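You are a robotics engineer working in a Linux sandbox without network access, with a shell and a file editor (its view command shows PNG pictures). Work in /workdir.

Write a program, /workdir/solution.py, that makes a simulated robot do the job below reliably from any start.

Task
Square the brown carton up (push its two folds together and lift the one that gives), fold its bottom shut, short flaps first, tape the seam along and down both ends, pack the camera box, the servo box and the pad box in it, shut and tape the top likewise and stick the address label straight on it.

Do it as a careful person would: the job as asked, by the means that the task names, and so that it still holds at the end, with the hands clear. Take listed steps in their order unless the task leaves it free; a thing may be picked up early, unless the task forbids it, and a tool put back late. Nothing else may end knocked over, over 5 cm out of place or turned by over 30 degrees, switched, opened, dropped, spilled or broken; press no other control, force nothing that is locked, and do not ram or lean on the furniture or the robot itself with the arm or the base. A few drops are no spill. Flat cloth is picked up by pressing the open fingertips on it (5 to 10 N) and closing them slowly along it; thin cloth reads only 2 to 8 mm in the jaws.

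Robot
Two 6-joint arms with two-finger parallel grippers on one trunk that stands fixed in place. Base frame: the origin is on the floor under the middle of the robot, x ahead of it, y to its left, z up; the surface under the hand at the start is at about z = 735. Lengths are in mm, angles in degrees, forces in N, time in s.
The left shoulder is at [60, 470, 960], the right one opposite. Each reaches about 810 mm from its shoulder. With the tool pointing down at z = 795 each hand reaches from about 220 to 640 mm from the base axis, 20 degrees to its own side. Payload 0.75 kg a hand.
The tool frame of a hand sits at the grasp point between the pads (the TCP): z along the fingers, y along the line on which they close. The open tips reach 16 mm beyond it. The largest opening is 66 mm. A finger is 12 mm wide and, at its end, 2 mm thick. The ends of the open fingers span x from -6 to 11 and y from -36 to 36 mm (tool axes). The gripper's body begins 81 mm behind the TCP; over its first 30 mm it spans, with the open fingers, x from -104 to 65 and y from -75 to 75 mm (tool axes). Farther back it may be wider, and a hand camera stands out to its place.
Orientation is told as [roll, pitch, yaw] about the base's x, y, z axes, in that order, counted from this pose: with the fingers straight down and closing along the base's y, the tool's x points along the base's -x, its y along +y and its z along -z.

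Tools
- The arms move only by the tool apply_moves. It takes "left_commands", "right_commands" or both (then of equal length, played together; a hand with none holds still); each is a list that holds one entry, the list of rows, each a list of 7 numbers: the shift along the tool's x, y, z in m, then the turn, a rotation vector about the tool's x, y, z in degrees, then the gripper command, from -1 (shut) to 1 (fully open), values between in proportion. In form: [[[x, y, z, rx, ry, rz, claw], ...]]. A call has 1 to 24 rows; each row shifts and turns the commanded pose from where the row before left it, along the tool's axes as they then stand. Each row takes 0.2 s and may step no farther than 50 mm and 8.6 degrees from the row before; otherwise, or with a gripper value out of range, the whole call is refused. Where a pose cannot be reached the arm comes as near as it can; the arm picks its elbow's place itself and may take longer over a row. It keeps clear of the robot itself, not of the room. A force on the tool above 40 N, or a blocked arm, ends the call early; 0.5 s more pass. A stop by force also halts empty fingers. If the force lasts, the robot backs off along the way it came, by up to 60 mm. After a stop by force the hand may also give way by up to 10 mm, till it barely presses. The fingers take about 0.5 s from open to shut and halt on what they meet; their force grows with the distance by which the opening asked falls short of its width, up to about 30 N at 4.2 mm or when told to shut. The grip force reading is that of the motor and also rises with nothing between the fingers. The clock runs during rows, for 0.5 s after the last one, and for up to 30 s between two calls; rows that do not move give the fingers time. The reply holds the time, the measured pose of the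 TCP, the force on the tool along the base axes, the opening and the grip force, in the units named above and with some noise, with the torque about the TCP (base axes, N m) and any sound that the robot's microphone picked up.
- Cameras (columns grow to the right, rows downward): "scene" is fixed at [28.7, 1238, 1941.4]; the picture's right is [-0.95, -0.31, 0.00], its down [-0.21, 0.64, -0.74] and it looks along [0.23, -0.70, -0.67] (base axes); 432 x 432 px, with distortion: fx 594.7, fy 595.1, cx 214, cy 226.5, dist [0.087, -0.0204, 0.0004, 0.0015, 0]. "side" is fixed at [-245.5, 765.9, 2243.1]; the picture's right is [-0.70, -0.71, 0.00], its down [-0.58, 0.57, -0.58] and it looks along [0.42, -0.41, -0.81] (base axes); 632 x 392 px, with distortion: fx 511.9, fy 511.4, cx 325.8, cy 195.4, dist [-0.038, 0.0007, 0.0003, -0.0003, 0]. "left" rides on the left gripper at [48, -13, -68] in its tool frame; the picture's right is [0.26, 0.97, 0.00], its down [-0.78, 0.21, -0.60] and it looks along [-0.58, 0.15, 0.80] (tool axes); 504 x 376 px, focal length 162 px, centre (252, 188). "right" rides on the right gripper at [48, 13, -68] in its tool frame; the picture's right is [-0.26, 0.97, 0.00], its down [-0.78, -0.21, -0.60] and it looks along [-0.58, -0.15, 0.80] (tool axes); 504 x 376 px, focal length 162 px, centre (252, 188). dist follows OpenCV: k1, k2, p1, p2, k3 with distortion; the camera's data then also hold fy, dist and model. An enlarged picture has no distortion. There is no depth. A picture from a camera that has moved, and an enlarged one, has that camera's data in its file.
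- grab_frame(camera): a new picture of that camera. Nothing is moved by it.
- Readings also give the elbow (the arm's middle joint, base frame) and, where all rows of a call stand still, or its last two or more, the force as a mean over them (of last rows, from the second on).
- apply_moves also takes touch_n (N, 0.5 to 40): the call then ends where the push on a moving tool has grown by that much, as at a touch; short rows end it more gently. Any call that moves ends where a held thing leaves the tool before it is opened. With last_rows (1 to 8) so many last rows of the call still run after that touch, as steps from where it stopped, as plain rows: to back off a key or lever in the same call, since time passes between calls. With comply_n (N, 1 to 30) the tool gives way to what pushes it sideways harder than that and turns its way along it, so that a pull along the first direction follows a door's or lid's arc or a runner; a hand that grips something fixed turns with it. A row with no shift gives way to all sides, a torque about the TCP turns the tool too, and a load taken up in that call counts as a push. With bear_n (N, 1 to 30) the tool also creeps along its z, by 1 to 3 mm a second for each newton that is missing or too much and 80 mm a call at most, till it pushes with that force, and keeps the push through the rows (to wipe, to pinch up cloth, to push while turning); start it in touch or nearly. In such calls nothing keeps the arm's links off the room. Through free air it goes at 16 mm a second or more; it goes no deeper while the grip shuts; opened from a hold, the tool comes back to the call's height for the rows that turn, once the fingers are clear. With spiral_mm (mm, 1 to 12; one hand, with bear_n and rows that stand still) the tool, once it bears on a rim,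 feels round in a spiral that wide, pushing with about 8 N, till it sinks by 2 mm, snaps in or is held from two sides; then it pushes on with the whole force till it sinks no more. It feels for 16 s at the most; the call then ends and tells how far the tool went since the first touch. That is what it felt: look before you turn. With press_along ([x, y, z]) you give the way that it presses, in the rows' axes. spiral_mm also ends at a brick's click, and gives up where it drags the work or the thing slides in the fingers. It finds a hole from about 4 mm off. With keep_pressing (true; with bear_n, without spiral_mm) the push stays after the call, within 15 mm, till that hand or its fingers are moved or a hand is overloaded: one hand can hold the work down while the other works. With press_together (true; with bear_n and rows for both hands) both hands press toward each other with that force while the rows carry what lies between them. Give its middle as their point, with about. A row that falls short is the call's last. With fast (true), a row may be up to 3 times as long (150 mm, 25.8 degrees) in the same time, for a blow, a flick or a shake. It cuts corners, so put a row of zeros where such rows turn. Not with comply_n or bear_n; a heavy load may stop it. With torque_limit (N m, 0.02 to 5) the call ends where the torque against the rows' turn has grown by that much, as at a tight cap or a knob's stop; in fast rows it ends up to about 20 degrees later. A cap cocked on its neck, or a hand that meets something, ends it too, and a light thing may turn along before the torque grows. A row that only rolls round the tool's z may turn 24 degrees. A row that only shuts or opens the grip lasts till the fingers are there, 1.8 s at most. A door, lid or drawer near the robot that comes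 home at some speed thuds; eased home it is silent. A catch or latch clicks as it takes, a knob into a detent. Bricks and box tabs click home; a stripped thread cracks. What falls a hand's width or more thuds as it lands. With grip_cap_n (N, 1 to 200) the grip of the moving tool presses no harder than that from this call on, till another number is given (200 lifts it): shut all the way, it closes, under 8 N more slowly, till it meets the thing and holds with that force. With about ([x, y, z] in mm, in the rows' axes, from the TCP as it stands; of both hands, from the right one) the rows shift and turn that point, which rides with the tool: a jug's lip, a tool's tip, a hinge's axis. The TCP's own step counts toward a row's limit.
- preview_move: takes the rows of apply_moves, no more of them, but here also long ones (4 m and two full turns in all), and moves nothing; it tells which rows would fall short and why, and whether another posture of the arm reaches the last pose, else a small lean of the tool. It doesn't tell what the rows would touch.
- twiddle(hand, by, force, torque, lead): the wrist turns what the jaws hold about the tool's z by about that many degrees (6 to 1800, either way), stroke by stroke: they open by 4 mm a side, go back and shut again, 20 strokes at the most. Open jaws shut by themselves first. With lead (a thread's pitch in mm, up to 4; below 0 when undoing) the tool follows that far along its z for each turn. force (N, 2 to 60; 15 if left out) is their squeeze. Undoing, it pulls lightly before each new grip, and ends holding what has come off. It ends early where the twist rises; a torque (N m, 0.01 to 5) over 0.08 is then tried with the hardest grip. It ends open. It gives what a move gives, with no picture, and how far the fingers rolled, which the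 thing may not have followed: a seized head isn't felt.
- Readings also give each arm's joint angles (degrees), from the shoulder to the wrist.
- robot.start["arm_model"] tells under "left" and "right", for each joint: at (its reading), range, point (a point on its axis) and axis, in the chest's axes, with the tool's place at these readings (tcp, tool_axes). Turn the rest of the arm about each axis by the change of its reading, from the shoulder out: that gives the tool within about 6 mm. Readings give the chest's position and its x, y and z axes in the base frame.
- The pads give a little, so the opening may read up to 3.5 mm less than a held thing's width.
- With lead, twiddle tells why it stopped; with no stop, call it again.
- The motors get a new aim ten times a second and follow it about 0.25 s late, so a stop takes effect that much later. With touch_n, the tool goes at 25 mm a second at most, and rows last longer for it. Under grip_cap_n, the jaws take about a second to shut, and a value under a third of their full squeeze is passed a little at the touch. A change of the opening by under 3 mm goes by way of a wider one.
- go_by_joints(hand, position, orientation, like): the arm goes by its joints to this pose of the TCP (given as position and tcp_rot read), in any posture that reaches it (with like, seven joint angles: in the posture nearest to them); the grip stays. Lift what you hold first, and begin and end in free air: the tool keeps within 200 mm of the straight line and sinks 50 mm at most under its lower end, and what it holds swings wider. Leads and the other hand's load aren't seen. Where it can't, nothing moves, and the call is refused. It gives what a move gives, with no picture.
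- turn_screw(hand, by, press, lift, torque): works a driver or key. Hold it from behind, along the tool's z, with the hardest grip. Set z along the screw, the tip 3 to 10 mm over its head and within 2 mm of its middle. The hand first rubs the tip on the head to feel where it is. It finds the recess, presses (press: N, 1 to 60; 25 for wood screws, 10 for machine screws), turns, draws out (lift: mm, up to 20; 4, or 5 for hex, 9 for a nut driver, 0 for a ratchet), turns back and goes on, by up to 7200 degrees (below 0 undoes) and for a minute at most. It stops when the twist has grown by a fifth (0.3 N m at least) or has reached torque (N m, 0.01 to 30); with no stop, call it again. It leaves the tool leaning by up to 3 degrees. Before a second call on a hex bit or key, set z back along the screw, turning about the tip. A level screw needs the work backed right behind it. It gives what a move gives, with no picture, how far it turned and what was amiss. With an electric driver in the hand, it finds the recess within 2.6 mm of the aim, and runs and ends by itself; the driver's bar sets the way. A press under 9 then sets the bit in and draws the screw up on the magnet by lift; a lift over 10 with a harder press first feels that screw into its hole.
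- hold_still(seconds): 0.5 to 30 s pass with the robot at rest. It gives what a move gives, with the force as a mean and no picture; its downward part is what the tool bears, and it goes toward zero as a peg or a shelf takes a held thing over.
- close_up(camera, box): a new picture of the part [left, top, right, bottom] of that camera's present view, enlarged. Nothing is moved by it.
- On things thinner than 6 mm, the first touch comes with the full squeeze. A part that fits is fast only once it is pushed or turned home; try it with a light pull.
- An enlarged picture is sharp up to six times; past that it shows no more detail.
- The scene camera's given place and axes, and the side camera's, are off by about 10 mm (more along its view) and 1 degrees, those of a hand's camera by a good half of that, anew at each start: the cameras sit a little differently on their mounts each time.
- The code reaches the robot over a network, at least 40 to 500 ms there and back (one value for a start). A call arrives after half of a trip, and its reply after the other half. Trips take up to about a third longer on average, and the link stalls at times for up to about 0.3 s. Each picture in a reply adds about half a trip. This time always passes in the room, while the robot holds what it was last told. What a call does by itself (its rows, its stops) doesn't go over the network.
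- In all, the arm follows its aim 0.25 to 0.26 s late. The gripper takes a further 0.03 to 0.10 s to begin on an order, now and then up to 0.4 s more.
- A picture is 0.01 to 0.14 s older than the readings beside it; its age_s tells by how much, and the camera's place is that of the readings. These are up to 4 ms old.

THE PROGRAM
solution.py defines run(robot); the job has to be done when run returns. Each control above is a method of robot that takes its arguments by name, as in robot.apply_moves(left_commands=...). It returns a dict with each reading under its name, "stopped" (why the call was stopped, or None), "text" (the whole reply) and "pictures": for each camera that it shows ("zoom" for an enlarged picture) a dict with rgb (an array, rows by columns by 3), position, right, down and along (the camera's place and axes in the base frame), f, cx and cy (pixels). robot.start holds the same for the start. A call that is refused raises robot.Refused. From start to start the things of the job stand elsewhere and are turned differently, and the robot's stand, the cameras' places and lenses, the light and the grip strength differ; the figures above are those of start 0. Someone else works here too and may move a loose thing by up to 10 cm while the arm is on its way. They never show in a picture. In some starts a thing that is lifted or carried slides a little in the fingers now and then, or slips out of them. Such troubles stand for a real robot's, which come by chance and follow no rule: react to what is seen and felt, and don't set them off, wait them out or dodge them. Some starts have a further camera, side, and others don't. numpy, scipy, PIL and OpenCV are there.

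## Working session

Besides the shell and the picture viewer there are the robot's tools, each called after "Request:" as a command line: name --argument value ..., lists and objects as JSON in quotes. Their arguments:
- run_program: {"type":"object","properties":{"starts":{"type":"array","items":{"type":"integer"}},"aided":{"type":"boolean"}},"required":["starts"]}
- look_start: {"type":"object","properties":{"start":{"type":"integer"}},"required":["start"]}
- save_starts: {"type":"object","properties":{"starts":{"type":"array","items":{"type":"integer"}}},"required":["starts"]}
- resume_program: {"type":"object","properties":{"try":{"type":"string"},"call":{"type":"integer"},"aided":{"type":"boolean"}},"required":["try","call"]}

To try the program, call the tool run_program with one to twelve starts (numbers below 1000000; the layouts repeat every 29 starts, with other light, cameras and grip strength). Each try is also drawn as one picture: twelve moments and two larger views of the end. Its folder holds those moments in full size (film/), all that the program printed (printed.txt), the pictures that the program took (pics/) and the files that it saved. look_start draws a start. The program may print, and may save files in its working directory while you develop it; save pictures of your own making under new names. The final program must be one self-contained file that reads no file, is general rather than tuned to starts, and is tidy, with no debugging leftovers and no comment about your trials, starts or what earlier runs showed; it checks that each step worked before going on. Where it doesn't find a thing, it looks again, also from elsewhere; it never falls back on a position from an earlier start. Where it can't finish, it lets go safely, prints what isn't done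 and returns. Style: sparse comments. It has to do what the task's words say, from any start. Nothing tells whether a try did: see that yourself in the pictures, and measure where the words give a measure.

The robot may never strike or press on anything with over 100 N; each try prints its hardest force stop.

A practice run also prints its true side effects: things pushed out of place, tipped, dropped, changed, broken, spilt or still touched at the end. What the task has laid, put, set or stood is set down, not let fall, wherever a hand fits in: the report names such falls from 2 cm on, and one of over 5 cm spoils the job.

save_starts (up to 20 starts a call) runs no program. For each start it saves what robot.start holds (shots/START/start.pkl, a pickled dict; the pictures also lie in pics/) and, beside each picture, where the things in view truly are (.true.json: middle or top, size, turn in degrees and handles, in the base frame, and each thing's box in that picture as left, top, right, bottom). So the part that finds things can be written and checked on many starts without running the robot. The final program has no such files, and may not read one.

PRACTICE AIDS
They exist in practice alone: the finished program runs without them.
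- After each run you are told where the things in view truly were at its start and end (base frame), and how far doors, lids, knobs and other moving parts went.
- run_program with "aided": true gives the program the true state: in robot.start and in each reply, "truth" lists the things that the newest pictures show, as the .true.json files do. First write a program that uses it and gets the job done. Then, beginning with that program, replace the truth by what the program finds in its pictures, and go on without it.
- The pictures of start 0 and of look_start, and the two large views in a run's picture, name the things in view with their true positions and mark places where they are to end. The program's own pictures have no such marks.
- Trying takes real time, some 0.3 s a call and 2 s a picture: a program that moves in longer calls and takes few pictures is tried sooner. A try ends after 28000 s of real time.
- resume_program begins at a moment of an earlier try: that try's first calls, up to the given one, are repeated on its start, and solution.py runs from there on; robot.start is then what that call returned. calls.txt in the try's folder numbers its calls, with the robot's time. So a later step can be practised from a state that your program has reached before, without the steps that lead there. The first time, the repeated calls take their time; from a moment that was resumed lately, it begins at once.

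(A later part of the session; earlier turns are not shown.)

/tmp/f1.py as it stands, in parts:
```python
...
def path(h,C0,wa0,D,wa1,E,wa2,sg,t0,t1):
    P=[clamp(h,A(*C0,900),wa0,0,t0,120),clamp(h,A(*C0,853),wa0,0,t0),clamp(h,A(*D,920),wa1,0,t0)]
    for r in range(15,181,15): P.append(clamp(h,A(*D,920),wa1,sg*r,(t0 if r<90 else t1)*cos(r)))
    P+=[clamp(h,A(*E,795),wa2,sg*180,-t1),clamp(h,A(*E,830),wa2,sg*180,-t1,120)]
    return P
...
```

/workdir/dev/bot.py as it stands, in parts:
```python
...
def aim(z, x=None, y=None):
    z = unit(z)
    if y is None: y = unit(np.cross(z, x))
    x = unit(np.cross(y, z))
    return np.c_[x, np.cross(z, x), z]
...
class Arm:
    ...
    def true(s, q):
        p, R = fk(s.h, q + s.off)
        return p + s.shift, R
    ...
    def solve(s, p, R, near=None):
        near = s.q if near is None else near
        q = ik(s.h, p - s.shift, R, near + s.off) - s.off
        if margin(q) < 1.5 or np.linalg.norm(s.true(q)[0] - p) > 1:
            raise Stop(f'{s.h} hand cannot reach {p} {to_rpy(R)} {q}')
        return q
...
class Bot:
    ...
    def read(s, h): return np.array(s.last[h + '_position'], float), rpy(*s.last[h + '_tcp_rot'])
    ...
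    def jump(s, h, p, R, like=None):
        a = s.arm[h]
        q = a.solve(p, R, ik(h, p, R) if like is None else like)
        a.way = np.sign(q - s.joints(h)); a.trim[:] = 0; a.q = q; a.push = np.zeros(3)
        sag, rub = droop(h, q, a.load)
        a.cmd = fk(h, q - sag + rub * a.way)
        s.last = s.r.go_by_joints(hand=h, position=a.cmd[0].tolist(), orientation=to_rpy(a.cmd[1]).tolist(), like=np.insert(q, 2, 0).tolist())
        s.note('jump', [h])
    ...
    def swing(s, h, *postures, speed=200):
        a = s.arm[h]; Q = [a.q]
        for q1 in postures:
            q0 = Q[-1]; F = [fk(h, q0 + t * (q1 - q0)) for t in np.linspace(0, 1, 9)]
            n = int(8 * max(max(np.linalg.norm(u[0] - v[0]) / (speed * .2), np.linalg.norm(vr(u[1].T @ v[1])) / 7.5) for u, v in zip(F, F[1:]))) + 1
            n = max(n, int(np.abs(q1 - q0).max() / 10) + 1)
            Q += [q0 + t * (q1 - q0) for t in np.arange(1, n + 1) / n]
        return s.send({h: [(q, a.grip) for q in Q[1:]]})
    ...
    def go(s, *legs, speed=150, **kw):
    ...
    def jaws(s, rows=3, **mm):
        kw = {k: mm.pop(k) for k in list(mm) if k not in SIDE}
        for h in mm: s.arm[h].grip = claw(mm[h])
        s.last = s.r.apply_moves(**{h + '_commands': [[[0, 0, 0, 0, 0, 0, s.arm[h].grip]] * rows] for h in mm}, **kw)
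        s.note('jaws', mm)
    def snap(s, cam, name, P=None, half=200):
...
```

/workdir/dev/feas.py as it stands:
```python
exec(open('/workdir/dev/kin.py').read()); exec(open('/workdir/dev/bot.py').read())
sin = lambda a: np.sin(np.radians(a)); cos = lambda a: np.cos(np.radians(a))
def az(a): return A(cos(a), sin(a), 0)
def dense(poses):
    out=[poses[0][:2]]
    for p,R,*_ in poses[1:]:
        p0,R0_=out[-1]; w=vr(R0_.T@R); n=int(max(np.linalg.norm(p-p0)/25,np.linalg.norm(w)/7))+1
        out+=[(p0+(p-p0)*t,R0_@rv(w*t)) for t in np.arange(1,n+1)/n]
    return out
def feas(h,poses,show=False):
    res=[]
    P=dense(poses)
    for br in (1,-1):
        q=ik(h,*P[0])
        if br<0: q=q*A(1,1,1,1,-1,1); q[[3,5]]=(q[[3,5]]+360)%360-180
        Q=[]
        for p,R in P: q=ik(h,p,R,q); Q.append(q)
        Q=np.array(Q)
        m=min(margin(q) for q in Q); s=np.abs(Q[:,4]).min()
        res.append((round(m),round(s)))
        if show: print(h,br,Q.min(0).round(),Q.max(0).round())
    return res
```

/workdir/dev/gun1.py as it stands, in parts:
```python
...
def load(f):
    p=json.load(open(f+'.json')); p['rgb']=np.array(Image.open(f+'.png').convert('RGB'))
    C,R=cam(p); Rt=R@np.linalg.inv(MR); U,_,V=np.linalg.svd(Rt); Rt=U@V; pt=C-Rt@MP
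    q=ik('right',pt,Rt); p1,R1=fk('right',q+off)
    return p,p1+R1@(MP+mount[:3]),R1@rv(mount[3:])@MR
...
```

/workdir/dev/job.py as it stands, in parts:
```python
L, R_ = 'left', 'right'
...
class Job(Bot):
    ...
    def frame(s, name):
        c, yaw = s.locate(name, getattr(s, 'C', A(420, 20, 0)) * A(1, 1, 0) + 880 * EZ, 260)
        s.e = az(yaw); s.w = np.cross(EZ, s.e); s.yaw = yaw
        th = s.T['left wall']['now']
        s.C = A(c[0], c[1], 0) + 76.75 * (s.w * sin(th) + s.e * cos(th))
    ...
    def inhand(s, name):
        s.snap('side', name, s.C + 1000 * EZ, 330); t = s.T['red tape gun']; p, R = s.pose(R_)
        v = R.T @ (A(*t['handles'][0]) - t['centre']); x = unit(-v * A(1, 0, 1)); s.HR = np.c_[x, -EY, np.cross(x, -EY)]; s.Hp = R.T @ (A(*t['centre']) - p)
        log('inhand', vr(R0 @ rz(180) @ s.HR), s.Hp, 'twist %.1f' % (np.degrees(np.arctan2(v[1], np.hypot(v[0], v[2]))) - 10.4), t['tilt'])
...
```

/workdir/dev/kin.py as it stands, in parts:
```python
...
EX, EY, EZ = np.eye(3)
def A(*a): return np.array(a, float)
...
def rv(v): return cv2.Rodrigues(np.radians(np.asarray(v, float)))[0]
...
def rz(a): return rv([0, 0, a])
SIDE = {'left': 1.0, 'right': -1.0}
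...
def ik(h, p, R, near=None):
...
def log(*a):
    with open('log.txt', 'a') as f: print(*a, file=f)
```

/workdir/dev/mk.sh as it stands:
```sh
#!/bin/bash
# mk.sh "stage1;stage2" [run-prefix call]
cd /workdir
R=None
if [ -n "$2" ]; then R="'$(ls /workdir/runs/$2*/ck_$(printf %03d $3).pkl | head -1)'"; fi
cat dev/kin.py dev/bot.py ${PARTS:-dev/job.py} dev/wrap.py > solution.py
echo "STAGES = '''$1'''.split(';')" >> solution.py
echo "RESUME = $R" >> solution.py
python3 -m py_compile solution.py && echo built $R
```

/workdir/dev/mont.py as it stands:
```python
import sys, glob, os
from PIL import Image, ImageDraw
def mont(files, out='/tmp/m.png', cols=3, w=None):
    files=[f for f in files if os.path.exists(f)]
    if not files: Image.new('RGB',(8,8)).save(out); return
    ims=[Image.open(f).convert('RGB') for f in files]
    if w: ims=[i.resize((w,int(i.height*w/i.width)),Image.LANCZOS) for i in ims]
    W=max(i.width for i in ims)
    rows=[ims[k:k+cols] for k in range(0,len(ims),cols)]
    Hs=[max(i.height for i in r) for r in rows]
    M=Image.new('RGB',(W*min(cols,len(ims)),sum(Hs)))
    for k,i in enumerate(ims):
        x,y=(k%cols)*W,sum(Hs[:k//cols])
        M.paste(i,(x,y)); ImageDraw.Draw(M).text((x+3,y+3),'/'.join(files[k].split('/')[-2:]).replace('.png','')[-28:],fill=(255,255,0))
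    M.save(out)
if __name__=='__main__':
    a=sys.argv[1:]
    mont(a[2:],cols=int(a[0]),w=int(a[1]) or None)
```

View /workdir/start0/pics/000_side.png

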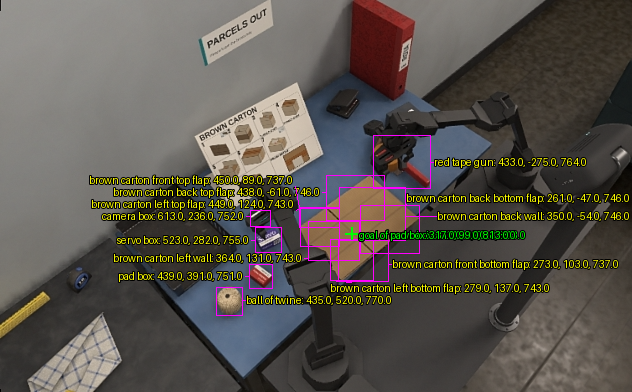

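```bash
cd /workdir; ls runs | tail -5; ls runs/045_start0; python3 - <<'E'
import json
d=json.load(open('shots/0/pics/000_side.true.json')) if __import__('os').path.exists('shots/0/pics/000_side.true.json') else None
import glob
print(glob.glob('shots/0/pics/*'))
for t in d['things']: print({k:v for k,v in t.items() if k!='box'})
E
cat dev/lg.sh dev/dry.py dev/lay.py
```

```text
041_start0
042_start0
043_start0
044_start0
045_start0
calls.txt
ck_137.pkl
film
film.png
log.txt
p5.png
p6.png
pics
printed.txt
q3.png
rec.txt
solution.py
['shots/0/pics/000_scene.png', 'shots/0/pics/000_left.json', 'shots/0/pics/000_left.png', 'shots/0/pics/000_side.true.json', 'shots/0/pics/000_scene.json', 'shots/0/pics/000_scene.true.json', 'shots/0/pics/000_right.true.json', 'shots/0/pics/000_right.png', 'shots/0/pics/000_left.true.json', 'shots/0/pics/000_side.json', 'shots/0/pics/000_right.json', 'shots/0/pics/000_side.png']
{'name': 'brown carton', 'centre': [361.0, 96.0, 737.0], 'size': [220.0, 101.0, 4.0], 'yaw': -94.0, 'tilt': 0, 'foot_top_z': [735.0, 738.0]}
{'name': 'camera box', 'centre': [613.0, 236.0, 752.0], 'size': [90.0, 52.0, 34.0], 'yaw': 89.0, 'tilt': 0, 'foot_top_z': [735.0, 769.0]}
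{'name': 'brown carton inside', 'top': [317.0, 99.0, 813.0], 'size': [208.0, 138.0], 'yaw': -94.0}
{'name': 'servo box', 'centre': [523.0, 282.0, 755.0], 'size': [75.0, 45.0, 40.0], 'yaw': -104.0, 'tilt': 0, 'foot_top_z': [735.0, 775.0]}
{'name': 'pad box', 'centre': [439.0, 391.0, 751.0], 'size': [65.0, 42.0, 32.0], 'yaw': 6.0, 'tilt': 0, 'foot_top_z': [735.0, 767.0]}
{'name': 'address label', 'centre': [498.0, -450.0, 810.0], 'size': [76.0, 100.0, 0.0], 'yaw': -100.0, 'tilt': 0, 'foot_top_z': [809.0, 811.0]}
{'name': 'ball of twine', 'centre': [435.0, 520.0, 770.0], 'size': [73.0, 73.0, 70.0], 'yaw': -90.0, 'tilt': 0, 'foot_top_z': [735.0, 805.0]}
{'name': 'brown carton back bottom flap', 'centre': [261.0, -47.0, 746.0], 'handles': [[229.0, -80.0, 746.0]], 'moves': 'turns', 'axis': [-0.08, -1.0, 0.0], 'pivot': [299.0, -50.0, 746.0], 'now': 0.0, 'shut_open': [90.0, 0.0]}
{'name': 'brown carton back wall', 'centre': [350.0, -54.0, 746.0], 'moves': 'turns', 'axis': [-1.0, 0.08, 0.0], 'pivot': [341.0, -163.0, 744.0], 'now': 178.0, 'shut_open': [90.0, 0.0]}
{'name': 'brown carton left wall', 'centre': [364.0, 131.0, 743.0], 'moves': 'turns', 'axis': [-1.0, 0.08, 0.0], 'pivot': [358.0, 56.0, 744.0], 'now': 2.0, 'shut_open': [90.0, 0.0]}
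{'name': 'brown carton left top flap', 'centre': [449.0, 124.0, 743.0], 'handles': [[479.0, 122.0, 743.0]], 'moves': 'turns', 'axis': [0.08, 1.0, -0.03], 'pivot': [411.0, 127.0, 743.0], 'now': 0.0, 'shut_open': [90.0, 0.0]}
{'name': 'brown carton back top flap', 'centre': [438.0, -61.0, 746.0], 'handles': [[468.0, -63.0, 746.0]], 'moves': 'turns', 'axis': [0.08, 1.0, 0.0], 'pivot': [400.0, -58.0, 746.0], 'now': 0.0, 'shut_open': [90.0, 0.0]}
{'name': 'brown carton front bottom flap', 'centre': [273.0, 103.0, 737.0], 'handles': [[246.0, 141.0, 737.0]], 'moves': 'turns', 'axis': [0.08, 1.0, 0.0], 'pivot': [311.0, 100.0, 737.0], 'now': 0.0, 'shut_open': [90.0, 0.0]}
{'name': 'brown carton left bottom flap', 'centre': [279.0, 137.0, 743.0], 'handles': [[248.0, 116.0, 744.0]], 'moves': 'turns', 'axis': [-0.08, -1.0, 0.03], 'pivot': [318.0, 134.0, 743.0], 'now': 0.0, 'shut_open': [90.0, 0.0]}
{'name': 'brown carton front top flap', 'centre': [450.0, 89.0, 737.0], 'handles': [[480.0, 86.0, 737.0]], 'moves': 'turns', 'axis': [-0.08, -1.0, 0.0], 'pivot': [412.0, 92.0, 737.0], 'now': 0.0, 'shut_open': [90.0, 0.0]}
{'name': 'red tape gun', 'centre': [433.0, -275.0, 764.0], 'size': [307.0, 125.0, 58.0], 'yaw': -5.0, 'tilt': 0, 'foot_top_z': [735.0, 793.0], 'handles': [[338.0, -284.0, 764.0]]}
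#!/bin/bash
sed "s/'[lbfr][TB]': -*0.0,* *//g; s/  */ /g; s/\[ /[/g; s/\.0\([],]\)/\1/g; s/'//g; s/ SAID [0-9]* \[heard: \([a-z, ]*\)\]/~\1/" "$@" | sed -e ':a;/^~[a-z, ]*$/{N;s/\n/ /;ba}' | grep -v 'SAID.*stops so far[^s]*\]$' 
import sys, os, pickle, numpy as np
os.makedirs('/tmp/dry', exist_ok=True); src = open('/workdir/solution.py').read(); os.chdir('/tmp/dry')
if os.path.exists('log.txt'): os.remove('log.txt')
G = {}; exec(src, G)
start = pickle.load(open('/workdir/shots/%s/start.pkl' % (sys.argv[1] if len(sys.argv) > 1 else 0), 'rb'))
jobs = []
init = G['Job'].__init__
def wrapped(s, r): jobs.append(s); init(s, r)
G['Job'].__init__ = wrapped
class Mock:
    class Refused(Exception): pass
    def __init__(s): s.start = start; s.t = 0
    def __getattr__(s, k):
        def call(**kw):
            j = jobs[0]; out = dict(start); out['stopped'] = None; out['text'] = ''
            s.t += .6 + .2 * max([len(v[0]) for a, v in kw.items() if a.endswith('_commands')] + [0]) + kw.get('seconds', 0) + 2 * (k == 'go_by_joints'); out['time_s'] = s.t
            for h, a in j.arm.items():
                p, R = G['fk'](h, a.q); out[h + '_position'] = p; out[h + '_tcp_rot'] = G['to_rpy'](R); out[h + '_joint angles'] = np.insert(a.q, 2, 0)
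            out['pictures'] = {**start['pictures'], 'zoom': start['pictures']['scene']}
            return out
        return call
if 'inhand' in G['Job'].__dict__: G['Job'].inhand = lambda s, n: None
G['run'](Mock())
t = open('log.txt').read()
print('\n'.join(l[:170] for l in t.split('\n') if 'posture' in l or '=====' in l) if 'Traceback' not in t else t[t.index('Traceback') - 300:])
import json,glob,sys
for n in range(10):
    T={}
    for f in glob.glob(f'/workdir/shots/{n}/pics/*.true.json'):
        for t in json.load(open(f))['things']: T[t['name']]=t
    print(n,'side' if glob.glob(f'/workdir/shots/{n}/pics/*side.png') else '    ',' '.join(f"{k.split()[-2 if 'box' in k and k!='box file' else -1][:5]}({t['centre'][0]:.0f},{t['centre'][1]:.0f},{t['yaw']:.0f})" for k,t in sorted(T.items()) if 'yaw' in t and 'centre' in t))
```

```bash
cd /workdir; cat > /tmp/f2.py <<'E'
exec(open('/workdir/dev/feas.py').read())
import itertools
def clamp(h,C,wa,roll,tilt,up,half=78.5):
    w=az(wa); i=-w*SIDE[h]
    R=rv(w*roll)@aim(i*cos(tilt)-EZ*sin(tilt),x=EZ*up)
    return C-i*(half+6*abs(sin(tilt)))-R@A(0,0,16),R
def path(h,C0,wa0,D,wa1,sg,t0,t1,up):
    P=[clamp(h,A(*C0,930),wa0,0,t0,up,110),clamp(h,A(*C0,853),wa0,0,t0,up),clamp(h,A(*D,915),wa1,0,t0,up)]
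    for r in range(15,181,15): P.append(clamp(h,A(*D,915),wa1,sg*r,(t0 if r<90 else t1)*cos(r),up))
    P+=[clamp(h,A(*C0,795),wa0,sg*180,-t1,up),clamp(h,A(*C0,850),wa0,sg*180,-t1,up,110)]
    return P
cases=(((427,-7),55),((400,30),58),((430,-60),48))
for sg in (1,-1):
  for wa1 in (60,75):
    for h in SIDE:
      out=[]
      for up in (1,-1):
        for t0,t1 in itertools.product((10,25,40),(20,35,50)):
          r=np.array([feas(h,path(h,C0,w0,(400,10),wa1,sg,t0,t1,up)) for C0,w0 in cases])
          for b in (0,1): out.append((int(r[:,b].min()),up,b,t0,t1,r[:,b].tolist()))
      out.sort(reverse=True); print(sg,wa1,h,out[:3])
E
python3 /tmp/f2.py
```

```text
1 60 left [(-9, 1, 1, 40, 50, [[-6, 54], [-6, 54], [-9, 54]]), (-9, -1, 0, 40, 50, [[2, 54], [2, 54], [-9, 54]]), (-10, 1, 1, 25, 50, [[2, 54], [2, 54], [-10, 54]])]
1 60 right [(-5, 1, 1, 40, 35, [[14, 5], [10, 3], [-5, 0]]), (-5, 1, 1, 40, 20, [[14, 5], [10, 3], [-5, 0]]), (-5, 1, 1, 25, 35, [[0, 10], [-2, 10], [-5, 10]])]
1 75 left [(-9, 1, 1, 40, 50, [[8, 38], [13, 38], [-9, 38]]), (-9, -1, 0, 40, 50, [[9, 38], [21, 38], [-9, 38]]), (-10, 1, 1, 25, 50, [[5, 38], [13, 38], [-10, 38]])]
1 75 right [(-4, -1, 1, 40, 50, [[34, 1], [28, 1], [-4, 0]]), (-4, -1, 1, 25, 50, [[34, 1], [28, 1], [-4, 0]]), (-4, -1, 1, 10, 50, [[34, 1], [28, 1], [-4, 0]])]
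-1 60 left [(-9, 1, 0, 40, 50, [[-7, 63], [-7, 63], [-9, 63]]), (-10, 1, 0, 25, 50, [[-7, 76], [-7, 69], [-10, 76]]), (-12, 1, 0, 40, 35, [[3, 63], [5, 63], [-12, 63]])]
-1 60 right [(-5, 1, 0, 40, 35, [[18, 3], [12, 3], [-5, 0]]), (-5, 1, 0, 40, 20, [[18, 3], [12, 3], [-5, 0]]), (-5, 1, 0, 10, 50, [[-3, 4], [-3, 2], [-5, 0]])]
-1 75 left [(-9, 1, 0, 40, 50, [[9, 47], [19, 47], [-9, 47]]), (-9, -1, 1, 40, 50, [[8, 47], [9, 47], [-9, 47]]), (-10, 1, 0, 25, 50, [[5, 62], [18, 62], [-10, 62]])]
-1 75 right [(-5, 1, 0, 40, 50, [[2, 4], [2, 2], [-5, 0]]), (-5, 1, 0, 40, 35, [[0, 5], [-1, 3], [-5, 0]]), (-5, 1, 0, 40, 20, [[-3, 5], [-3, 3], [-5, 0]])]
```

```bash
cd /workdir; cat > /tmp/f2.py <<'E'
exec(open('/workdir/dev/feas.py').read())
import itertools
def clamp(h,C,wa,roll,tilt,up,half=78.5):
    w=az(wa); i=-w*SIDE[h]
    R=rv(w*roll)@aim(i*cos(tilt)-EZ*sin(tilt),x=EZ*up)
    return C-i*(half+6*abs(sin(tilt)))-R@A(0,0,16),R
def path(h,C0,wa0,D,wa1,sg,t0,t1,up,tm=12):
    P=[clamp(h,A(*C0,890),wa0,0,t0,up,110),clamp(h,A(*C0,853),wa0,0,t0,up),clamp(h,A(*D,915),wa1,0,tm,up)]
    for r in range(15,181,15): P.append(clamp(h,A(*D,915),wa1,sg*r,tm*cos(r),up))
    P+=[clamp(h,A(*C0,795),wa0,sg*180,-t1,up),clamp(h,A(*C0,830),wa0,sg*180,-t1,up,110)]
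    return P
cases=(((427,-7),55),((400,30),58),((430,-60),48))
for sg in (1,-1):
  for up in (1,-1):
    for C0,w0 in cases:
      print(sg,up,C0,feas('right',path('right',C0,w0,C0,w0,sg,25,32,up),C0[0]==427))
for C0,w0 in cases:
  for t,da in ((45,20),(45,35),(55,30)):
    w=az(w0); R=aim(rz(da)@-w*cos(t)-EZ*sin(t),x=EZ)
    print(C0,t,da,[feas('left',[(A(*C0,z)+w*g-R@A(0,0,16),R) for z,g in ((900,110),(853,78),(915,78),(795,78),(900,110))]) for R in (R,R@rz(180),R@rz(90),R@rz(-90))])
E
python3 /tmp/f2.py
```

```text
right 1 [ 44.  14. 125. 160.  33.   4.] [ 53.  31. 135. 184.  70. 185.]
right -1 [  44.   14.  125.  -20.  -70. -176.] [ 53.  31. 135.   4. -33.   5.]
1 1 (427, -7) [(-10, 33), (-1, 33)]
1 1 (400, 30) [(-12, 31), (-2, 31)]
1 1 (430, -60) [(-17, 37), (-5, 37)]
right 1 [  44.   14.  125.  160.   33. -176.] [ 53.  31. 135. 184.  70.   5.]
right -1 [ 44.  14. 125. -20. -70.   4.] [ 53.  31. 135.   4. -33. 185.]
1 -1 (427, -7) [(-9, 33), (-10, 33)]
1 -1 (400, 30) [(-12, 31), (-9, 31)]
1 -1 (430, -60) [(-17, 37), (-5, 37)]
right 1 [  44.   14.  125.  160.   33. -176.] [ 53.  31. 135. 184.  70.   7.]
right -1 [  44.   14.  125.  -20.  -70. -356.] [  53.   31.  135.    4.  -33. -173.]
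-1 1 (427, -7) [(-9, 33), (-181, 33)]
-1 1 (400, 30) [(-12, 31), (-182, 31)]
-1 1 (430, -60) [(-17, 37), (-185, 37)]
right 1 [  44.   14.  125.  160.   33. -356.] [  53.   31.  135.  184.   70. -173.]
right -1 [  44.   14.  125.  -20.  -70. -176.] [ 53.  31. 135.   4. -33.   7.]
-1 -1 (427, -7) [(-181, 33), (-1, 33)]
-1 -1 (400, 30) [(-182, 31), (-2, 31)]
-1 -1 (430, -60) [(-185, 37), (-5, 37)]
(427, -7) 45 20 [[(20, 58), (20, 58)], [(20, 58), (20, 58)], [(20, 58), (-4, 58)], [(-4, 58), (20, 58)]]
(427, -7) 45 35 [[(26, 43), (26, 43)], [(26, 43), (26, 43)], [(26, 43), (-17, 43)], [(-17, 43), (26, 43)]]
(427, -7) 55 30 [[(24, 48), (24, 48)], [(24, 48), (24, 48)], [(24, 48), (-1, 48)], [(-1, 48), (24, 48)]]
(400, 30) 45 20 [[(28, 52), (28, 52)], [(28, 52), (28, 52)], [(28, 52), (2, 52)], [(2, 52), (28, 52)]]
(400, 30) 45 35 [[(33, 39), (33, 39)], [(33, 39), (33, 39)], [(33, 39), (-5, 39)], [(-5, 39), (33, 39)]]
(400, 30) 55 30 [[(33, 41), (32, 41)], [(33, 41), (32, 41)], [(33, 41), (-9, 41)], [(-9, 41), (32, 41)]]
(430, -60) 45 20 [[(6, 69), (6, 69)], [(6, 69), (6, 69)], [(6, 69), (-9, 69)], [(-9, 69), (6, 69)]]
(430, -60) 45 35 [[(16, 51), (16, 51)], [(16, 51), (16, 51)], [(16, 51), (-7, 51)], [(-7, 51), (16, 51)]]
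(430, -60) 55 30 [[(12, 60), (12, 60)], [(12, 60), (12, 60)], [(12, 60), (5, 60)], [(5, 60), (12, 60)]]
```

```bash
cd /workdir; cat >> dev/job.py <<'E'
    def put_gun(s):
        a = s.arm[R_]
        s.go(s.G(0, 60, 10), s.G(100, 70, 0)); s.inhand('u0')
        G = A(433, -275, 764); Rg = rz(-5)
        RR = Rg @ s.HR.T; grip = G - RR @ s.Hp
        q = a.solve(grip + 170 * EZ, RR, ik(R_, grip + 170 * EZ, RR))
        log(a.q, q)
        s.swing(R_, A(25, -5, 105, -25, 10, -20), q)
        s.go({R_: (grip + 30 * EZ, RR)}); s.go({R_: (grip + 8 * EZ, RR)}, speed=40); s.go({R_: (grip - 3 * EZ, RR)}, speed=25)
        a.load = None; a.point = A(0, 0, 16)
        s.go({R_: (grip - 1 * EZ, RR)}, speed=25)
        s.jaws(right=50); s.go({R_: (grip + 130 * EZ, RR)})
        s.snap('side', 'u1'); log(s.T['red tape gun'])
    def flip(s, D=(410, 10)):
        s.frame('f0'); w = s.w
        RL = aim(rz(30) @ -w * cos(50) - EZ * sin(50), x=EZ)
        def both(P, roll, tilt, gap, f=0):
            R = rv(w * (roll - 20)) @ aim(w * cos(tilt) - EZ * sin(tilt), x=EZ)
            return {L: (P + w * (78.5 + 5 + gap) - RL @ A(0, 0, 16), RL, 0, -f * w), R_: (P - w * (78.5 + 6 * abs(sin(tilt)) + gap) - R @ A(0, 0, 16), R, 66, f * w)}
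        P = s.C + 855 * EZ; D = A(*D, 0)
        for h in SIDE:
            first = both(P + 60 * EZ, 0, 25, 45)[h]
            like = ik(h, *first[:2]) if h == L else A(48, 20, 130, -10, -40, 20)
            s.jump(h, *first[:2], like=like)
        s.go(both(P, 0, 25, 25), both(P, 0, 25, 6))
        s.go(both(P, 0, 25, 0), both(P, 0, 25, -1, 10), speed=30); s.frame('f1')
        s.go(both(P + 20 * EZ, 0, 20, -1, 10), both(D + 920 * EZ, 0, 12, -1, 10), speed=80); s.snap('side', 'f2', D + 880 * EZ, 300)
        s.go(*[both(D + 920 * EZ, r, 12 * cos(r), -1, 10) for r in range(15, 91, 15)], speed=100); s.snap('side', 'f3', D + 880 * EZ, 300)
        s.go(*[both(D + 920 * EZ, r, 12 * cos(r), -1, 10) for r in range(105, 181, 15)], speed=100); s.snap('side', 'f4', D + 880 * EZ, 300)
        s.go(both(D + 815 * EZ, 180, -30, -1, 10), speed=100); s.snap('side', 'f5', D + 880 * EZ, 300)
        s.go(both(D + 791 * EZ, 180, -32, -1, 10), speed=30); s.snap('side', 'f6', D + 880 * EZ, 300)
        s.go(both(D + 793 * EZ, 180, -32, 3), both(D + 800 * EZ, 180, -32, 25), speed=40); s.go(both(D + 900 * EZ, 180, -15, 60))
        s.frame('f7')
E
dev/mk.sh "put_gun;flip" 045 137
```

```text
built '/workdir/runs/045_start0/ck_137.pkl'
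```

Request:
resume_program --try "045_start0" --call 137 --aided true

```text
start 0: the program ran to its end; ended at 261 s after 19 calls; force stops 0; side effects: carton is still touched; carton back is still touched; picture: runs/046_start0/film.png
truly, at the start (base frame, mm): brown carton middle [361.0, 96.0, 737.0], turned -94.0 degrees; camera box middle [613.0, 236.0, 752.0], turned 89.0 degrees; brown carton inside top [317.0, 99.0, 813.0], turned -94.0 degrees; servo box middle [523.0, 282.0, 755.0], turned -104.0 degrees; pad box middle [439.0, 391.0, 751.0], turned 6.0 degrees; address label middle [498.0, -450.0, 810.0], turned -100.0 degrees; ball of twine middle [435.0, 520.0, 770.0], turned -90.0 degrees; brown carton back bottom flap middle [261.0, -47.0, 746.0], turned to 0.0 degrees (shut 90.0, open 0.0); brown carton back wall middle [350.0, -54.0, 746.0], turned to 178.0 degrees (shut 90.0, open 0.0); brown carton left wall middle [364.0, 131.0, 743.0], turned to 2.0 degrees (shut 90.0, open 0.0); brown carton left top flap middle [449.0, 124.0, 743.0], turned to 0.0 degrees (shut 90.0, open 0.0); brown carton back top flap middle [438.0, -61.0, 746.0], turned to 0.0 degrees (shut 90.0, open 0.0); brown carton front bottom flap middle [273.0, 103.0, 737.0], turned to 0.0 degrees (shut 90.0, open 0.0); brown carton left bottom flap middle [279.0, 137.0, 743.0], turned to 0.0 degrees (shut 90.0, open 0.0); brown carton front top flap middle [450.0, 89.0, 737.0], turned to 0.0 degrees (shut 90.0, open 0.0); red tape gun middle [433.0, -275.0, 764.0], turned -5.0 degrees
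truly, at the end (base frame, mm): brown carton middle [363.0, -54.0, 926.0], turned -37.0 degrees; camera box middle [613.0, 236.0, 752.0], turned 89.0 degrees; brown carton inside top [411.0, 10.0, 963.0], turned -37.0 degrees; servo box middle [523.0, 282.0, 755.0], turned -104.0 degrees; pad box middle [439.0, 391.0, 751.0], turned 6.0 degrees; address label middle [498.0, -450.0, 810.0], turned -100.0 degrees; brown carton back wall middle [457.0, 66.0, 911.0], turned to 91.3 degrees (shut 90.0, open 0.0); brown carton back bottom flap middle [437.0, 40.0, 965.0], turned to 90.3 degrees (shut 90.0, open 0.0); brown carton front bottom flap middle [388.0, -20.0, 972.0], turned to 90.2 degrees (shut 90.0, open 0.0); brown carton front top flap middle [358.0, -61.0, 838.0], turned to 0.2 degrees (shut 90.0, open 0.0); brown carton back top flap middle [453.0, 59.0, 822.0], turned to 0.1 degrees (shut 90.0, open 0.0); brown carton left bottom flap middle [353.0, 54.0, 965.0], turned to 90.0 degrees (shut 90.0, open 0.0); brown carton right bottom flap middle [472.0, -34.0, 965.0], turned to 90.0 degrees (shut 90.0, open 0.0); brown carton left wall middle [321.0, 73.0, 918.0], turned to 88.7 degrees (shut 90.0, open 0.0); brown carton right wall middle [499.0, -61.0, 919.0], turned to 88.7 degrees (shut 90.0, open 0.0); brown carton left top flap middle [316.0, 66.0, 833.0], turned to -0.0 degrees (shut 90.0, open 0.0)
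truly, parts that move: brown carton back bottom flap turns from 90 (shut) to 0 (open) degrees: 0 at the start, 0 to 90.3 on the way, 90.3 at the end; brown carton back wall turns from 90 (shut) to 0 (open) degrees: 178 at the start, 91.3 to 178 on the way, 91.3 at the end; brown carton left wall turns from 90 (shut) to 0 (open) degrees: 2 at the start, 2 to 88.7 on the way, 88.7 at the end; brown carton left top flap turns from 90 (shut) to 0 (open) degrees: 0 at the start, 0 to 0 on the way, -0 at the end; brown carton back top flap turns from 90 (shut) to 0 (open) degrees: 0 at the start, 0 to 0.3 on the way, 0.1 at the end; brown carton front bottom flap turns from 90 (shut) to 0 (open) degrees: 0 at the start, 0 to 90.3 on the way, 90.2 at the end; brown carton left bottom flap turns from 90 (shut) to 0 (open) degrees: 0 at the start, 0 to 90 on the way, 90 at the end; brown carton front top flap turns from 90 (shut) to 0 (open) degrees: 0 at the start, 0 to 1 on the way, 0.2 at the end
```

```bash
cd /workdir; d=$(ls -d runs/* | tail -1); dev/lg.sh $d/log.txt | cut -c1-190; python3 dev/mont.py 3 500 $d/u1.png $d/f[1-7].png
```

```text
===== put_gun call 137
229 move r [539.4 -80.5 1159.4] err [-0.3 2. -2.4] [-0.2 0.4 -0.4] F [-3.9 -2.9 -5.6] op 22.1 
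 truth u0 ([383, -69, 861], -35, 90) {rB: 90, bB: 90.3, fB: 90.2, rw: 88.7, bw: 91.3, lB: 90, lw: 88.7, bT: 0.3}
inhand [-0. 2.2 0. ] [38. -16.2 -2.2] twist -1.1 90
[32.3 15.3 87.3 -69.1 -24.4 59.2] [29.8 7.6 105.5 -3.8 65.8 -149.5]
235 move r [437.5 -284.6 955.1] err [-1.3 -0.4 -0.1] [-0.3 0.1 0.1] F [0.9 0.8 -2.4] op 22.0 
237 move r [393.8 -287.9 930.3] err [-1.6 0.3 -0.4] [-0.4 0.4 0.3] F [-0.8 -0.8 -1.8] op 22.0 
239 move r [393.8 -287.9 790.3] err [-1.2 -0.6 0.5] [-0.6 -0. 0.1] F [0.9 0.8 -2.5] op 22.0 
240 move r [393.8 -287.9 768.3] err [-1.3 0.5 1. ] [-0.2 0. -0.1] F [0.4 -0.2 0.8] op 22.0 
241 move r [393.8 -287.9 757.3] err [-0.1 1.3 5.6] [0. -0.5 -0.1] F [-1.6 -1.5 11.8] op 22.0 
242 move r [393.8 -287.9 759.3] err [-0.4 1. 3.6] [-0.1 -0.4 0.1] F [2.5 2. -1.8] op 22.0 
244 jaws r [393.8 -287.9 759.3] err [-1.8 0.4 3.3] [-0.2 -0.2 0.1] F [3.2 2.1 -1.7] op 50.0 
245 move r [393.8 -287.9 890.3] err [-1.5 1.8 0. ] [-0.1 0.2 0.7] F [-1.3 -0.9 -3.2] op 50.0 
 truth u1 ([383, -69, 861], -35, 90) {fT: 1, fB: 90.2, rw: 88.7, rB: 90, bw: 91.3, bB: 90.3, lB: 90.0}
{name: red tape gun, centre: [434, -276, 764], size: [307, 125, 58], yaw: -6, tilt: 0, foot_top_z: [735, 793], handles: [[340, -284, 764]]}
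===== done put_gun call 148
===== flip call 148
 truth f0 ([383, -69, 861], -35, 90) {fT: 1, fB: 90.2, rw: 88.7, rB: 90, bw: 91.3, bB: 90.3, lB: 90.0}
250 jump l [503. 108.4 927.3] err [0.3 0.4 -0.6] [0.2 -0.3 -0.2] F [-5.1 3.5 -0.5] op 0.0 
254 jump r [345.9 -120.9 921.4] err [0.5 -0.6 0. ] [-0. -0. -0.1] F [2.4 3.6 -2.1] op 50.0 
256 move r [368.3 -89. 861.4] err [-0.5 0.4 -0.6] [-0. 0. 0.2] F [-2.2 -2.4 1.6] op 65.4 
256 move l [480.7 76.4 867.3] err [0.8 0.8 3.1] [-0.4 -0.2 0. ] F [4.9 -2.9 -0.3] op 0.0 
258 move r [372.3 -83.3 861.4] err [-0.8 0.7 0.2] [-0.1 0.2 -0. ] F [-9.5 -12.8 4. ] op 65.5 
258 move l [476.7 70.7 867.3] err [2.4 1. 3.1] [-0.3 -0.2 0.7] F [11.1 6.1 -1.4] op 0.0 
 truth f1 ([383, -70, 861], -35, 90) {bw: 91.3, bB: 90.3, fB: 90.2, fT: 0.4, bT: 0.2, lB: 90, rB: 90, lw: 88.7, rw: 88.7, }
260 move r [354.9 -66.7 923.1] err [-1.3 -0.2 -1.3] [-0.1 -0.2 0.4] F [-3.2 -3. -3.6] op 65.5 
260 move l [458.2 87.8 932.3] err [0.6 0.8 -1.2] [-0.1 0.1 -0.2] F [10.4 3.4 -1. ] op 0.0 
 truth f2 ([363, -54, 926], -37, 96) {bw: 91.3, bB: 90.3, fB: 90.2, fT: 0.2, bT: 0.1, lB: 90, rB: 90, lw: 88.7, rw: 88.7, }
Traceback (most recent call last):
 File "solution.py", line 489, in run
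 try: eval(job. + name + ( if ( in name else ()))
 ~~~~^^^^^^^^^^^^^^^^^^^^^^^^^^^^^^^^^^^^^^^^^^^^^^^
 File "<string>", line 1, in <module>
 File "solution.py", line 458, in flip
 s.go(*[both(D + 920 * EZ, r, 12 * cos(r), -1, 10) for r in range(15, 91, 15)], speed=100); s.snap(side, f3, D + 880 * EZ, 300)
 ~~~~^^^^^^^^^^^^^^^^^^^^^^^^^^^^^^^^^^^^^^^^^^^^^^^^^^^^^^^^^^^^^^^^^^^^^^^^^^^^^^^^^^^^^
 File "solution.py", line 184, in go
 return s.play(tracks, **kw)
 ~~~~~~^^^^^^^^^^^^^^
 File "solution.py", line 149, in play
 q = a.solve(p, R, q); Q[h].append((q, *rest))
 File "solution.py", line 90, in solve
 raise Stop(f{s.h} hand cannot reach {p} {to_rpy(R)} {q})
<run_path>.Stop: right hand cannot reach [355.9 -67.3 923.1] [0. 78.8 -125. ] [53.5 19.4 130.8 -5.2 -48.3 177. ]
```

View /tmp/m.png

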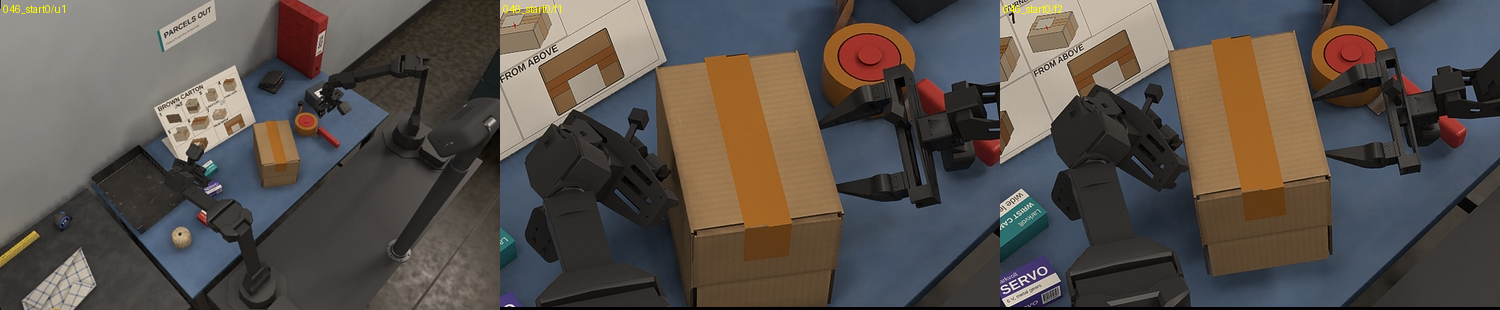

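```bash
cd /workdir; python3 - <<'E'
s=open('dev/job.py').read()
s=s.replace("RL = aim(rz(30) @ -w * cos(50) - EZ * sin(50), x=EZ)","RL = aim(rz(25) @ -w * cos(36) - EZ * sin(36), x=-s.e)")
s=s.replace("rv(w * (roll - 20))","rv(w * (roll + 20))").replace("A(48, 20, 130, -10, -40, 20)","A(48, 20, 130, -10, -40, -150)").replace("P + w * (78.5 + 5 + gap)","P + w * (78.5 + 4 + gap)")
open('dev/job.py','w').write(s)
E
dev/mk.sh "flip" 046 148
```

```text
built '/workdir/runs/046_start0/ck_148.pkl'
```

Request:
resume_program --try "046_start0" --call 148 --aided true

```text
start 0: the program ran to its end; ended at 276 s after 19 calls; force stops 0; side effects: none; picture: runs/047_start0/film.png
truly, at the start (base frame, mm): brown carton middle [361.0, 96.0, 737.0], turned -94.0 degrees; camera box middle [613.0, 236.0, 752.0], turned 89.0 degrees; brown carton inside top [317.0, 99.0, 813.0], turned -94.0 degrees; servo box middle [523.0, 282.0, 755.0], turned -104.0 degrees; pad box middle [439.0, 391.0, 751.0], turned 6.0 degrees; address label middle [498.0, -450.0, 810.0], turned -100.0 degrees; ball of twine middle [435.0, 520.0, 770.0], turned -90.0 degrees; brown carton back bottom flap middle [261.0, -47.0, 746.0], turned to 0.0 degrees (shut 90.0, open 0.0); brown carton back wall middle [350.0, -54.0, 746.0], turned to 178.0 degrees (shut 90.0, open 0.0); brown carton left wall middle [364.0, 131.0, 743.0], turned to 2.0 degrees (shut 90.0, open 0.0); brown carton left top flap middle [449.0, 124.0, 743.0], turned to 0.0 degrees (shut 90.0, open 0.0); brown carton back top flap middle [438.0, -61.0, 746.0], turned to 0.0 degrees (shut 90.0, open 0.0); brown carton front bottom flap middle [273.0, 103.0, 737.0], turned to 0.0 degrees (shut 90.0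, open 0.0); brown carton left bottom flap middle [279.0, 137.0, 743.0], turned to 0.0 degrees (shut 90.0, open 0.0); brown carton front top flap middle [450.0, 89.0, 737.0], turned to 0.0 degrees (shut 90.0, open 0.0); red tape gun middle [433.0, -275.0, 764.0], turned -5.0 degrees
truly, at the end (base frame, mm): brown carton middle [365.0, -55.0, 787.0], turned 146.0 degrees; camera box middle [613.0, 236.0, 752.0], turned 89.0 degrees; brown carton inside top [408.0, 9.0, 743.0], turned 146.0 degrees; servo box middle [523.0, 282.0, 755.0], turned -104.0 degrees; pad box middle [439.0, 391.0, 751.0], turned 6.0 degrees; address label middle [498.0, -450.0, 810.0], turned -100.0 degrees; brown carton front top flap middle [365.0, -55.0, 876.0], turned to 0.7 degrees (shut 90.0, open 0.0); brown carton back top flap middle [448.0, 74.0, 876.0], turned to 0.2 degrees (shut 90.0, open 0.0); brown carton back wall middle [448.0, 74.0, 787.0], turned to 91.3 degrees (shut 90.0, open 0.0); brown carton left top flap middle [500.0, -52.0, 872.0], turned to -0.0 degrees (shut 90.0, open 0.0); brown carton right top flap middle [313.0, 72.0, 872.0], turned to -0.0 degrees (shut 90.0, open 0.0); brown carton front bottom flap middle [386.0, -23.0, 737.0], turned to 90.2 degrees (shut 90.0, open 0.0); brown carton back bottom flap middle [427.0, 43.0, 737.0], turned to 90.2 degrees (shut 90.0, open 0.0); brown carton left wall middle [500.0, -52.0, 787.0], turned to 88.7 degrees (shut 90.0, open 0.0); brown carton right wall middle [314.0, 72.0, 787.0], turned to 88.7 degrees (shut 90.0, open 0.0); brown carton left bottom flap middle [467.0, -32.0, 741.0], turned to 89.9 degrees (shut 90.0, open 0.0)
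truly, parts that move: brown carton back bottom flap turns from 90 (shut) to 0 (open) degrees: 0 at the start, 0 to 90.3 on the way, 90.2 at the end; brown carton back wall turns from 90 (shut) to 0 (open) degrees: 178 at the start, 91.3 to 178 on the way, 91.3 at the end; brown carton left wall turns from 90 (shut) to 0 (open) degrees: 2 at the start, 2 to 88.7 on the way, 88.7 at the end; brown carton left top flap turns from 90 (shut) to 0 (open) degrees: 0 at the start, 0 to 0 on the way, -0 at the end; brown carton back top flap turns from 90 (shut) to 0 (open) degrees: 0 at the start, 0 to 0.4 on the way, 0.2 at the end; brown carton front bottom flap turns from 90 (shut) to 0 (open) degrees: 0 at the start, 0 to 90.2 on the way, 90.2 at the end; brown carton left bottom flap turns from 90 (shut) to 0 (open) degrees: 0 at the start, 0 to 90 on the way, 89.9 at the end; brown carton front top flap turns from 90 (shut) to 0 (open) degrees: 0 at the start, 0 to 1 on the way, 0.7 at the end
```

```bash
cd /workdir; d=$(ls -d runs/* | tail -1); dev/lg.sh $d/log.txt | sed 's/ {.*//' | cut -c1-190; python3 dev/mont.py 4 400 $d/f[1-7].png
```

```text
===== flip call 148
 truth f0 ([383, -69, 861], -35, 90)
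248 jump l [503.8 110. 924.4] err [0.6 0.1 -0.4] [-0.2 -0. -0.1] F [-5. 2.2 1.3] op 0.0 
251 jump r [349.7 -123.6 921.4] err [0.2 -0. 0.3] [0.1 0. 0.1] F [3.5 3.3 -1.6] op 49.8 
252 move r [372.1 -91.6 861.4] err [-0.2 0.7 -0.6] [-0.3 -0.1 0.1] F [-2.7 -3.8 1.2] op 65.8 
252 move l [481.4 78.1 864.4] err [1.7 0.3 3.7] [-0.2 -0.3 0.1] F [4.9 -3.4 -1.2] op 0.0 
254 move r [376.1 -85.9 861.4] err [0.7 0. 0.5] [-0.1 -0. -0.1] F [-8.8 -11.9 3.6] op 65.8 
254 move l [477.4 72.4 864.4] err [0.5 -0.2 2.3] [-0.1 0. 0.2] F [11.3 7.4 0.8] op 0.0 
 truth f1 ([383, -69, 861], -35, 90)
257 move r [356.8 -68. 923.1] err [1.1 -0.8 0.9] [0.2 -0.5 -0. ] F [-2.4 -2.7 -2.4] op 65.8 
257 move l [459. 89.5 929.4] err [-1.8 -0.6 -3.7] [0.4 0. -0.7] F [9.2 4.2 -2.7] op 0.0 
 truth f2 ([364, -54, 928], -34, 93)
262 move r [356.4 -66.6 920. ] err [-0.4 -0.7 -6.5] [-1.1 0.5 -0. ] F [-3.4 -3.7 -6.3] op 65.8 
262 move l [459. 89.5 929.4] err [-2.9 -0.6 1.5] [0.1 -0.1 -0.9] F [6.8 3.9 -0.1] op 0.0 
 truth f3 ([367, -57, 918], -10, 90)
267 move r [356.8 -68. 923.1] err [-2.8 4.7 3.2] [0.2 -0.7 0.7] F [-9.2 -9. 1.3] op 65.8 
267 move l [459. 89.5 929.4] err [-2.1 1. 2.4] [0.1 -0.2 -0.7] F [8.5 4.8 -2.1] op 0.0 
 truth f4 ([362, -52, 923], 147, 92)
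269 move r [358.1 -68.9 822.5] err [-0.9 0.4 2.7] [0.6 -0.4 0.1] F [-6.5 -6.3 2.5] op 65.9 
269 move l [459. 89.5 824.4] err [-3. -1.7 -1.9] [0.2 0.5 -0.9] F [0.7 4.6 -0.2] op 0.0 
 truth f5 ([364, -55, 815], 148, 93)
271 move r [358.3 -68.9 799. ] err [-0.2 1.6 1.1] [0.4 -0.6 0.5] F [-9.7 -9.1 3.2] op 66.0 
271 move l [459. 89.5 800.4] err [0.6 -3.1 1.6] [-0. -0.3 -0.6] F [1.7 9.1 3.6] op 0.0 
 truth f6 ([365, -55, 791], 146, 91)
274 move r [343.4 -90.2 808. ] err [0.6 0.3 -0.3] [0.1 -0.3 -0.1] F [2. 2.8 -2.8] op 66.1 
274 move l [473.9 110.8 809.4] err [1.7 -0.5 1.1] [-0.1 0.2 -0.1] F [-0.6 0.2 -3.4] op 0.0 
275 move r [322. -118.2 903.9] err [-1.9 -0. -1.6] [-0.1 -0.1 -0. ] F [2.9 2.9 -2.8] op 66.1 
275 move l [494. 139.5 909.4] err [1.9 -0.8 0.5] [-0.2 0. -0.1] F [0.2 -1.2 -1.6] op 0.0 
 truth f7 ([365, -55, 787], 146, 90)
===== done flip call 167
```

View /tmp/m.png

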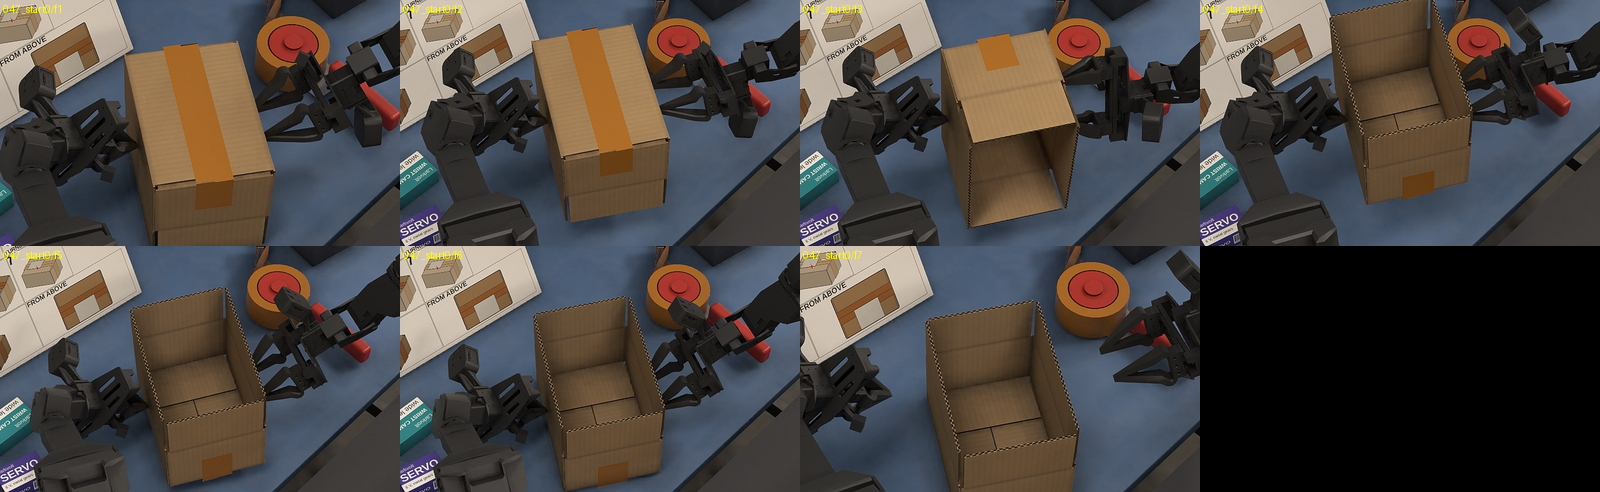

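```bash
cd /workdir; cat > /tmp/b.py <<'E'
import json,glob,numpy as np
for n in range(10):
    T={}
    for f in glob.glob(f'/workdir/shots/{n}/pics/*.true.json'):
        for t in json.load(open(f))['things']: T[t['name']]=t
    o=[]
    for k in ('camera box','servo box','pad box'):
        if k not in T: o.append('--'); continue
        c=T[k]['centre']; d=np.array(c[:2])-(60,470); a=np.degrees(np.arctan2(d[1],d[0]))
        o.append(f"{k[:3]}({c[0]:.0f},{c[1]:.0f}) r{np.linalg.norm(d):.0f} rel{(T[k]['yaw']-a+90)%180-90:.0f}")
    print(n,*o,*[f"{k.split()[-1]}({T[k]['centre'][0]:.0f},{T[k]['centre'][1]:.0f},{T[k]['yaw']:.0f})" for k in ('brown carton','red tape gun','address label') if k in T])
E
python3 /tmp/b.py
```

```text
0 cam(613,236) r600 rel-68 ser(523,282) r500 rel-82 pad(439,391) r387 rel18 carton(361,96,-94) gun(433,-275,-5) label(498,-450,-100)
1 cam(352,493) r293 rel21 ser(380,396) r328 rel21 pad(489,375) r439 rel-21 carton(412,195,-110) gun(511,-131,5) label(415,-287,-89)
2 cam(435,428) r377 rel29 ser(564,275) r540 rel41 pad(576,361) r527 rel9 carton(371,203,-53) gun(476,-205,7) label(504,-429,-64)
3 cam(627,90) r683 rel-87 ser(348,297) r336 rel-4 pad(458,318) r426 rel88 carton(396,57,-76) gun(482,-271,4) label(378,-461,-71)
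4 cam(738,374) r685 rel1 ser(447,454) r387 rel-60 pad(556,370) r506 rel-58 carton(535,175,-90) gun(544,-186,2) label(503,-335,-90)
5 cam(372,333) r341 rel46 ser(490,302) r462 rel-10 pad(570,131) r612 rel-2 carton(352,107,-62) label(333,-451,-81)
6 cam(591,466) r531 rel78 ser(380,458) r320 rel73 pad(717,330) r672 rel39 carton(535,175,-90) label(503,-335,-90)
7 cam(538,330) r498 rel-56 ser(336,359) r297 rel62 pad(445,320) r413 rel-39 gun(507,-238,8) label(406,-410,-87)
8 cam(631,278) r602 rel-76 ser(480,388) r428 rel1 pad(737,291) r700 rel23 carton(458,158,-71) label(492,-415,-77)
9 cam(471,402) r417 rel-31 ser(471,516) r414 rel-74 pad(687,331) r642 rel-6 carton(501,212,-89) gun(523,-133,-10) label(452,-326,-78)
```

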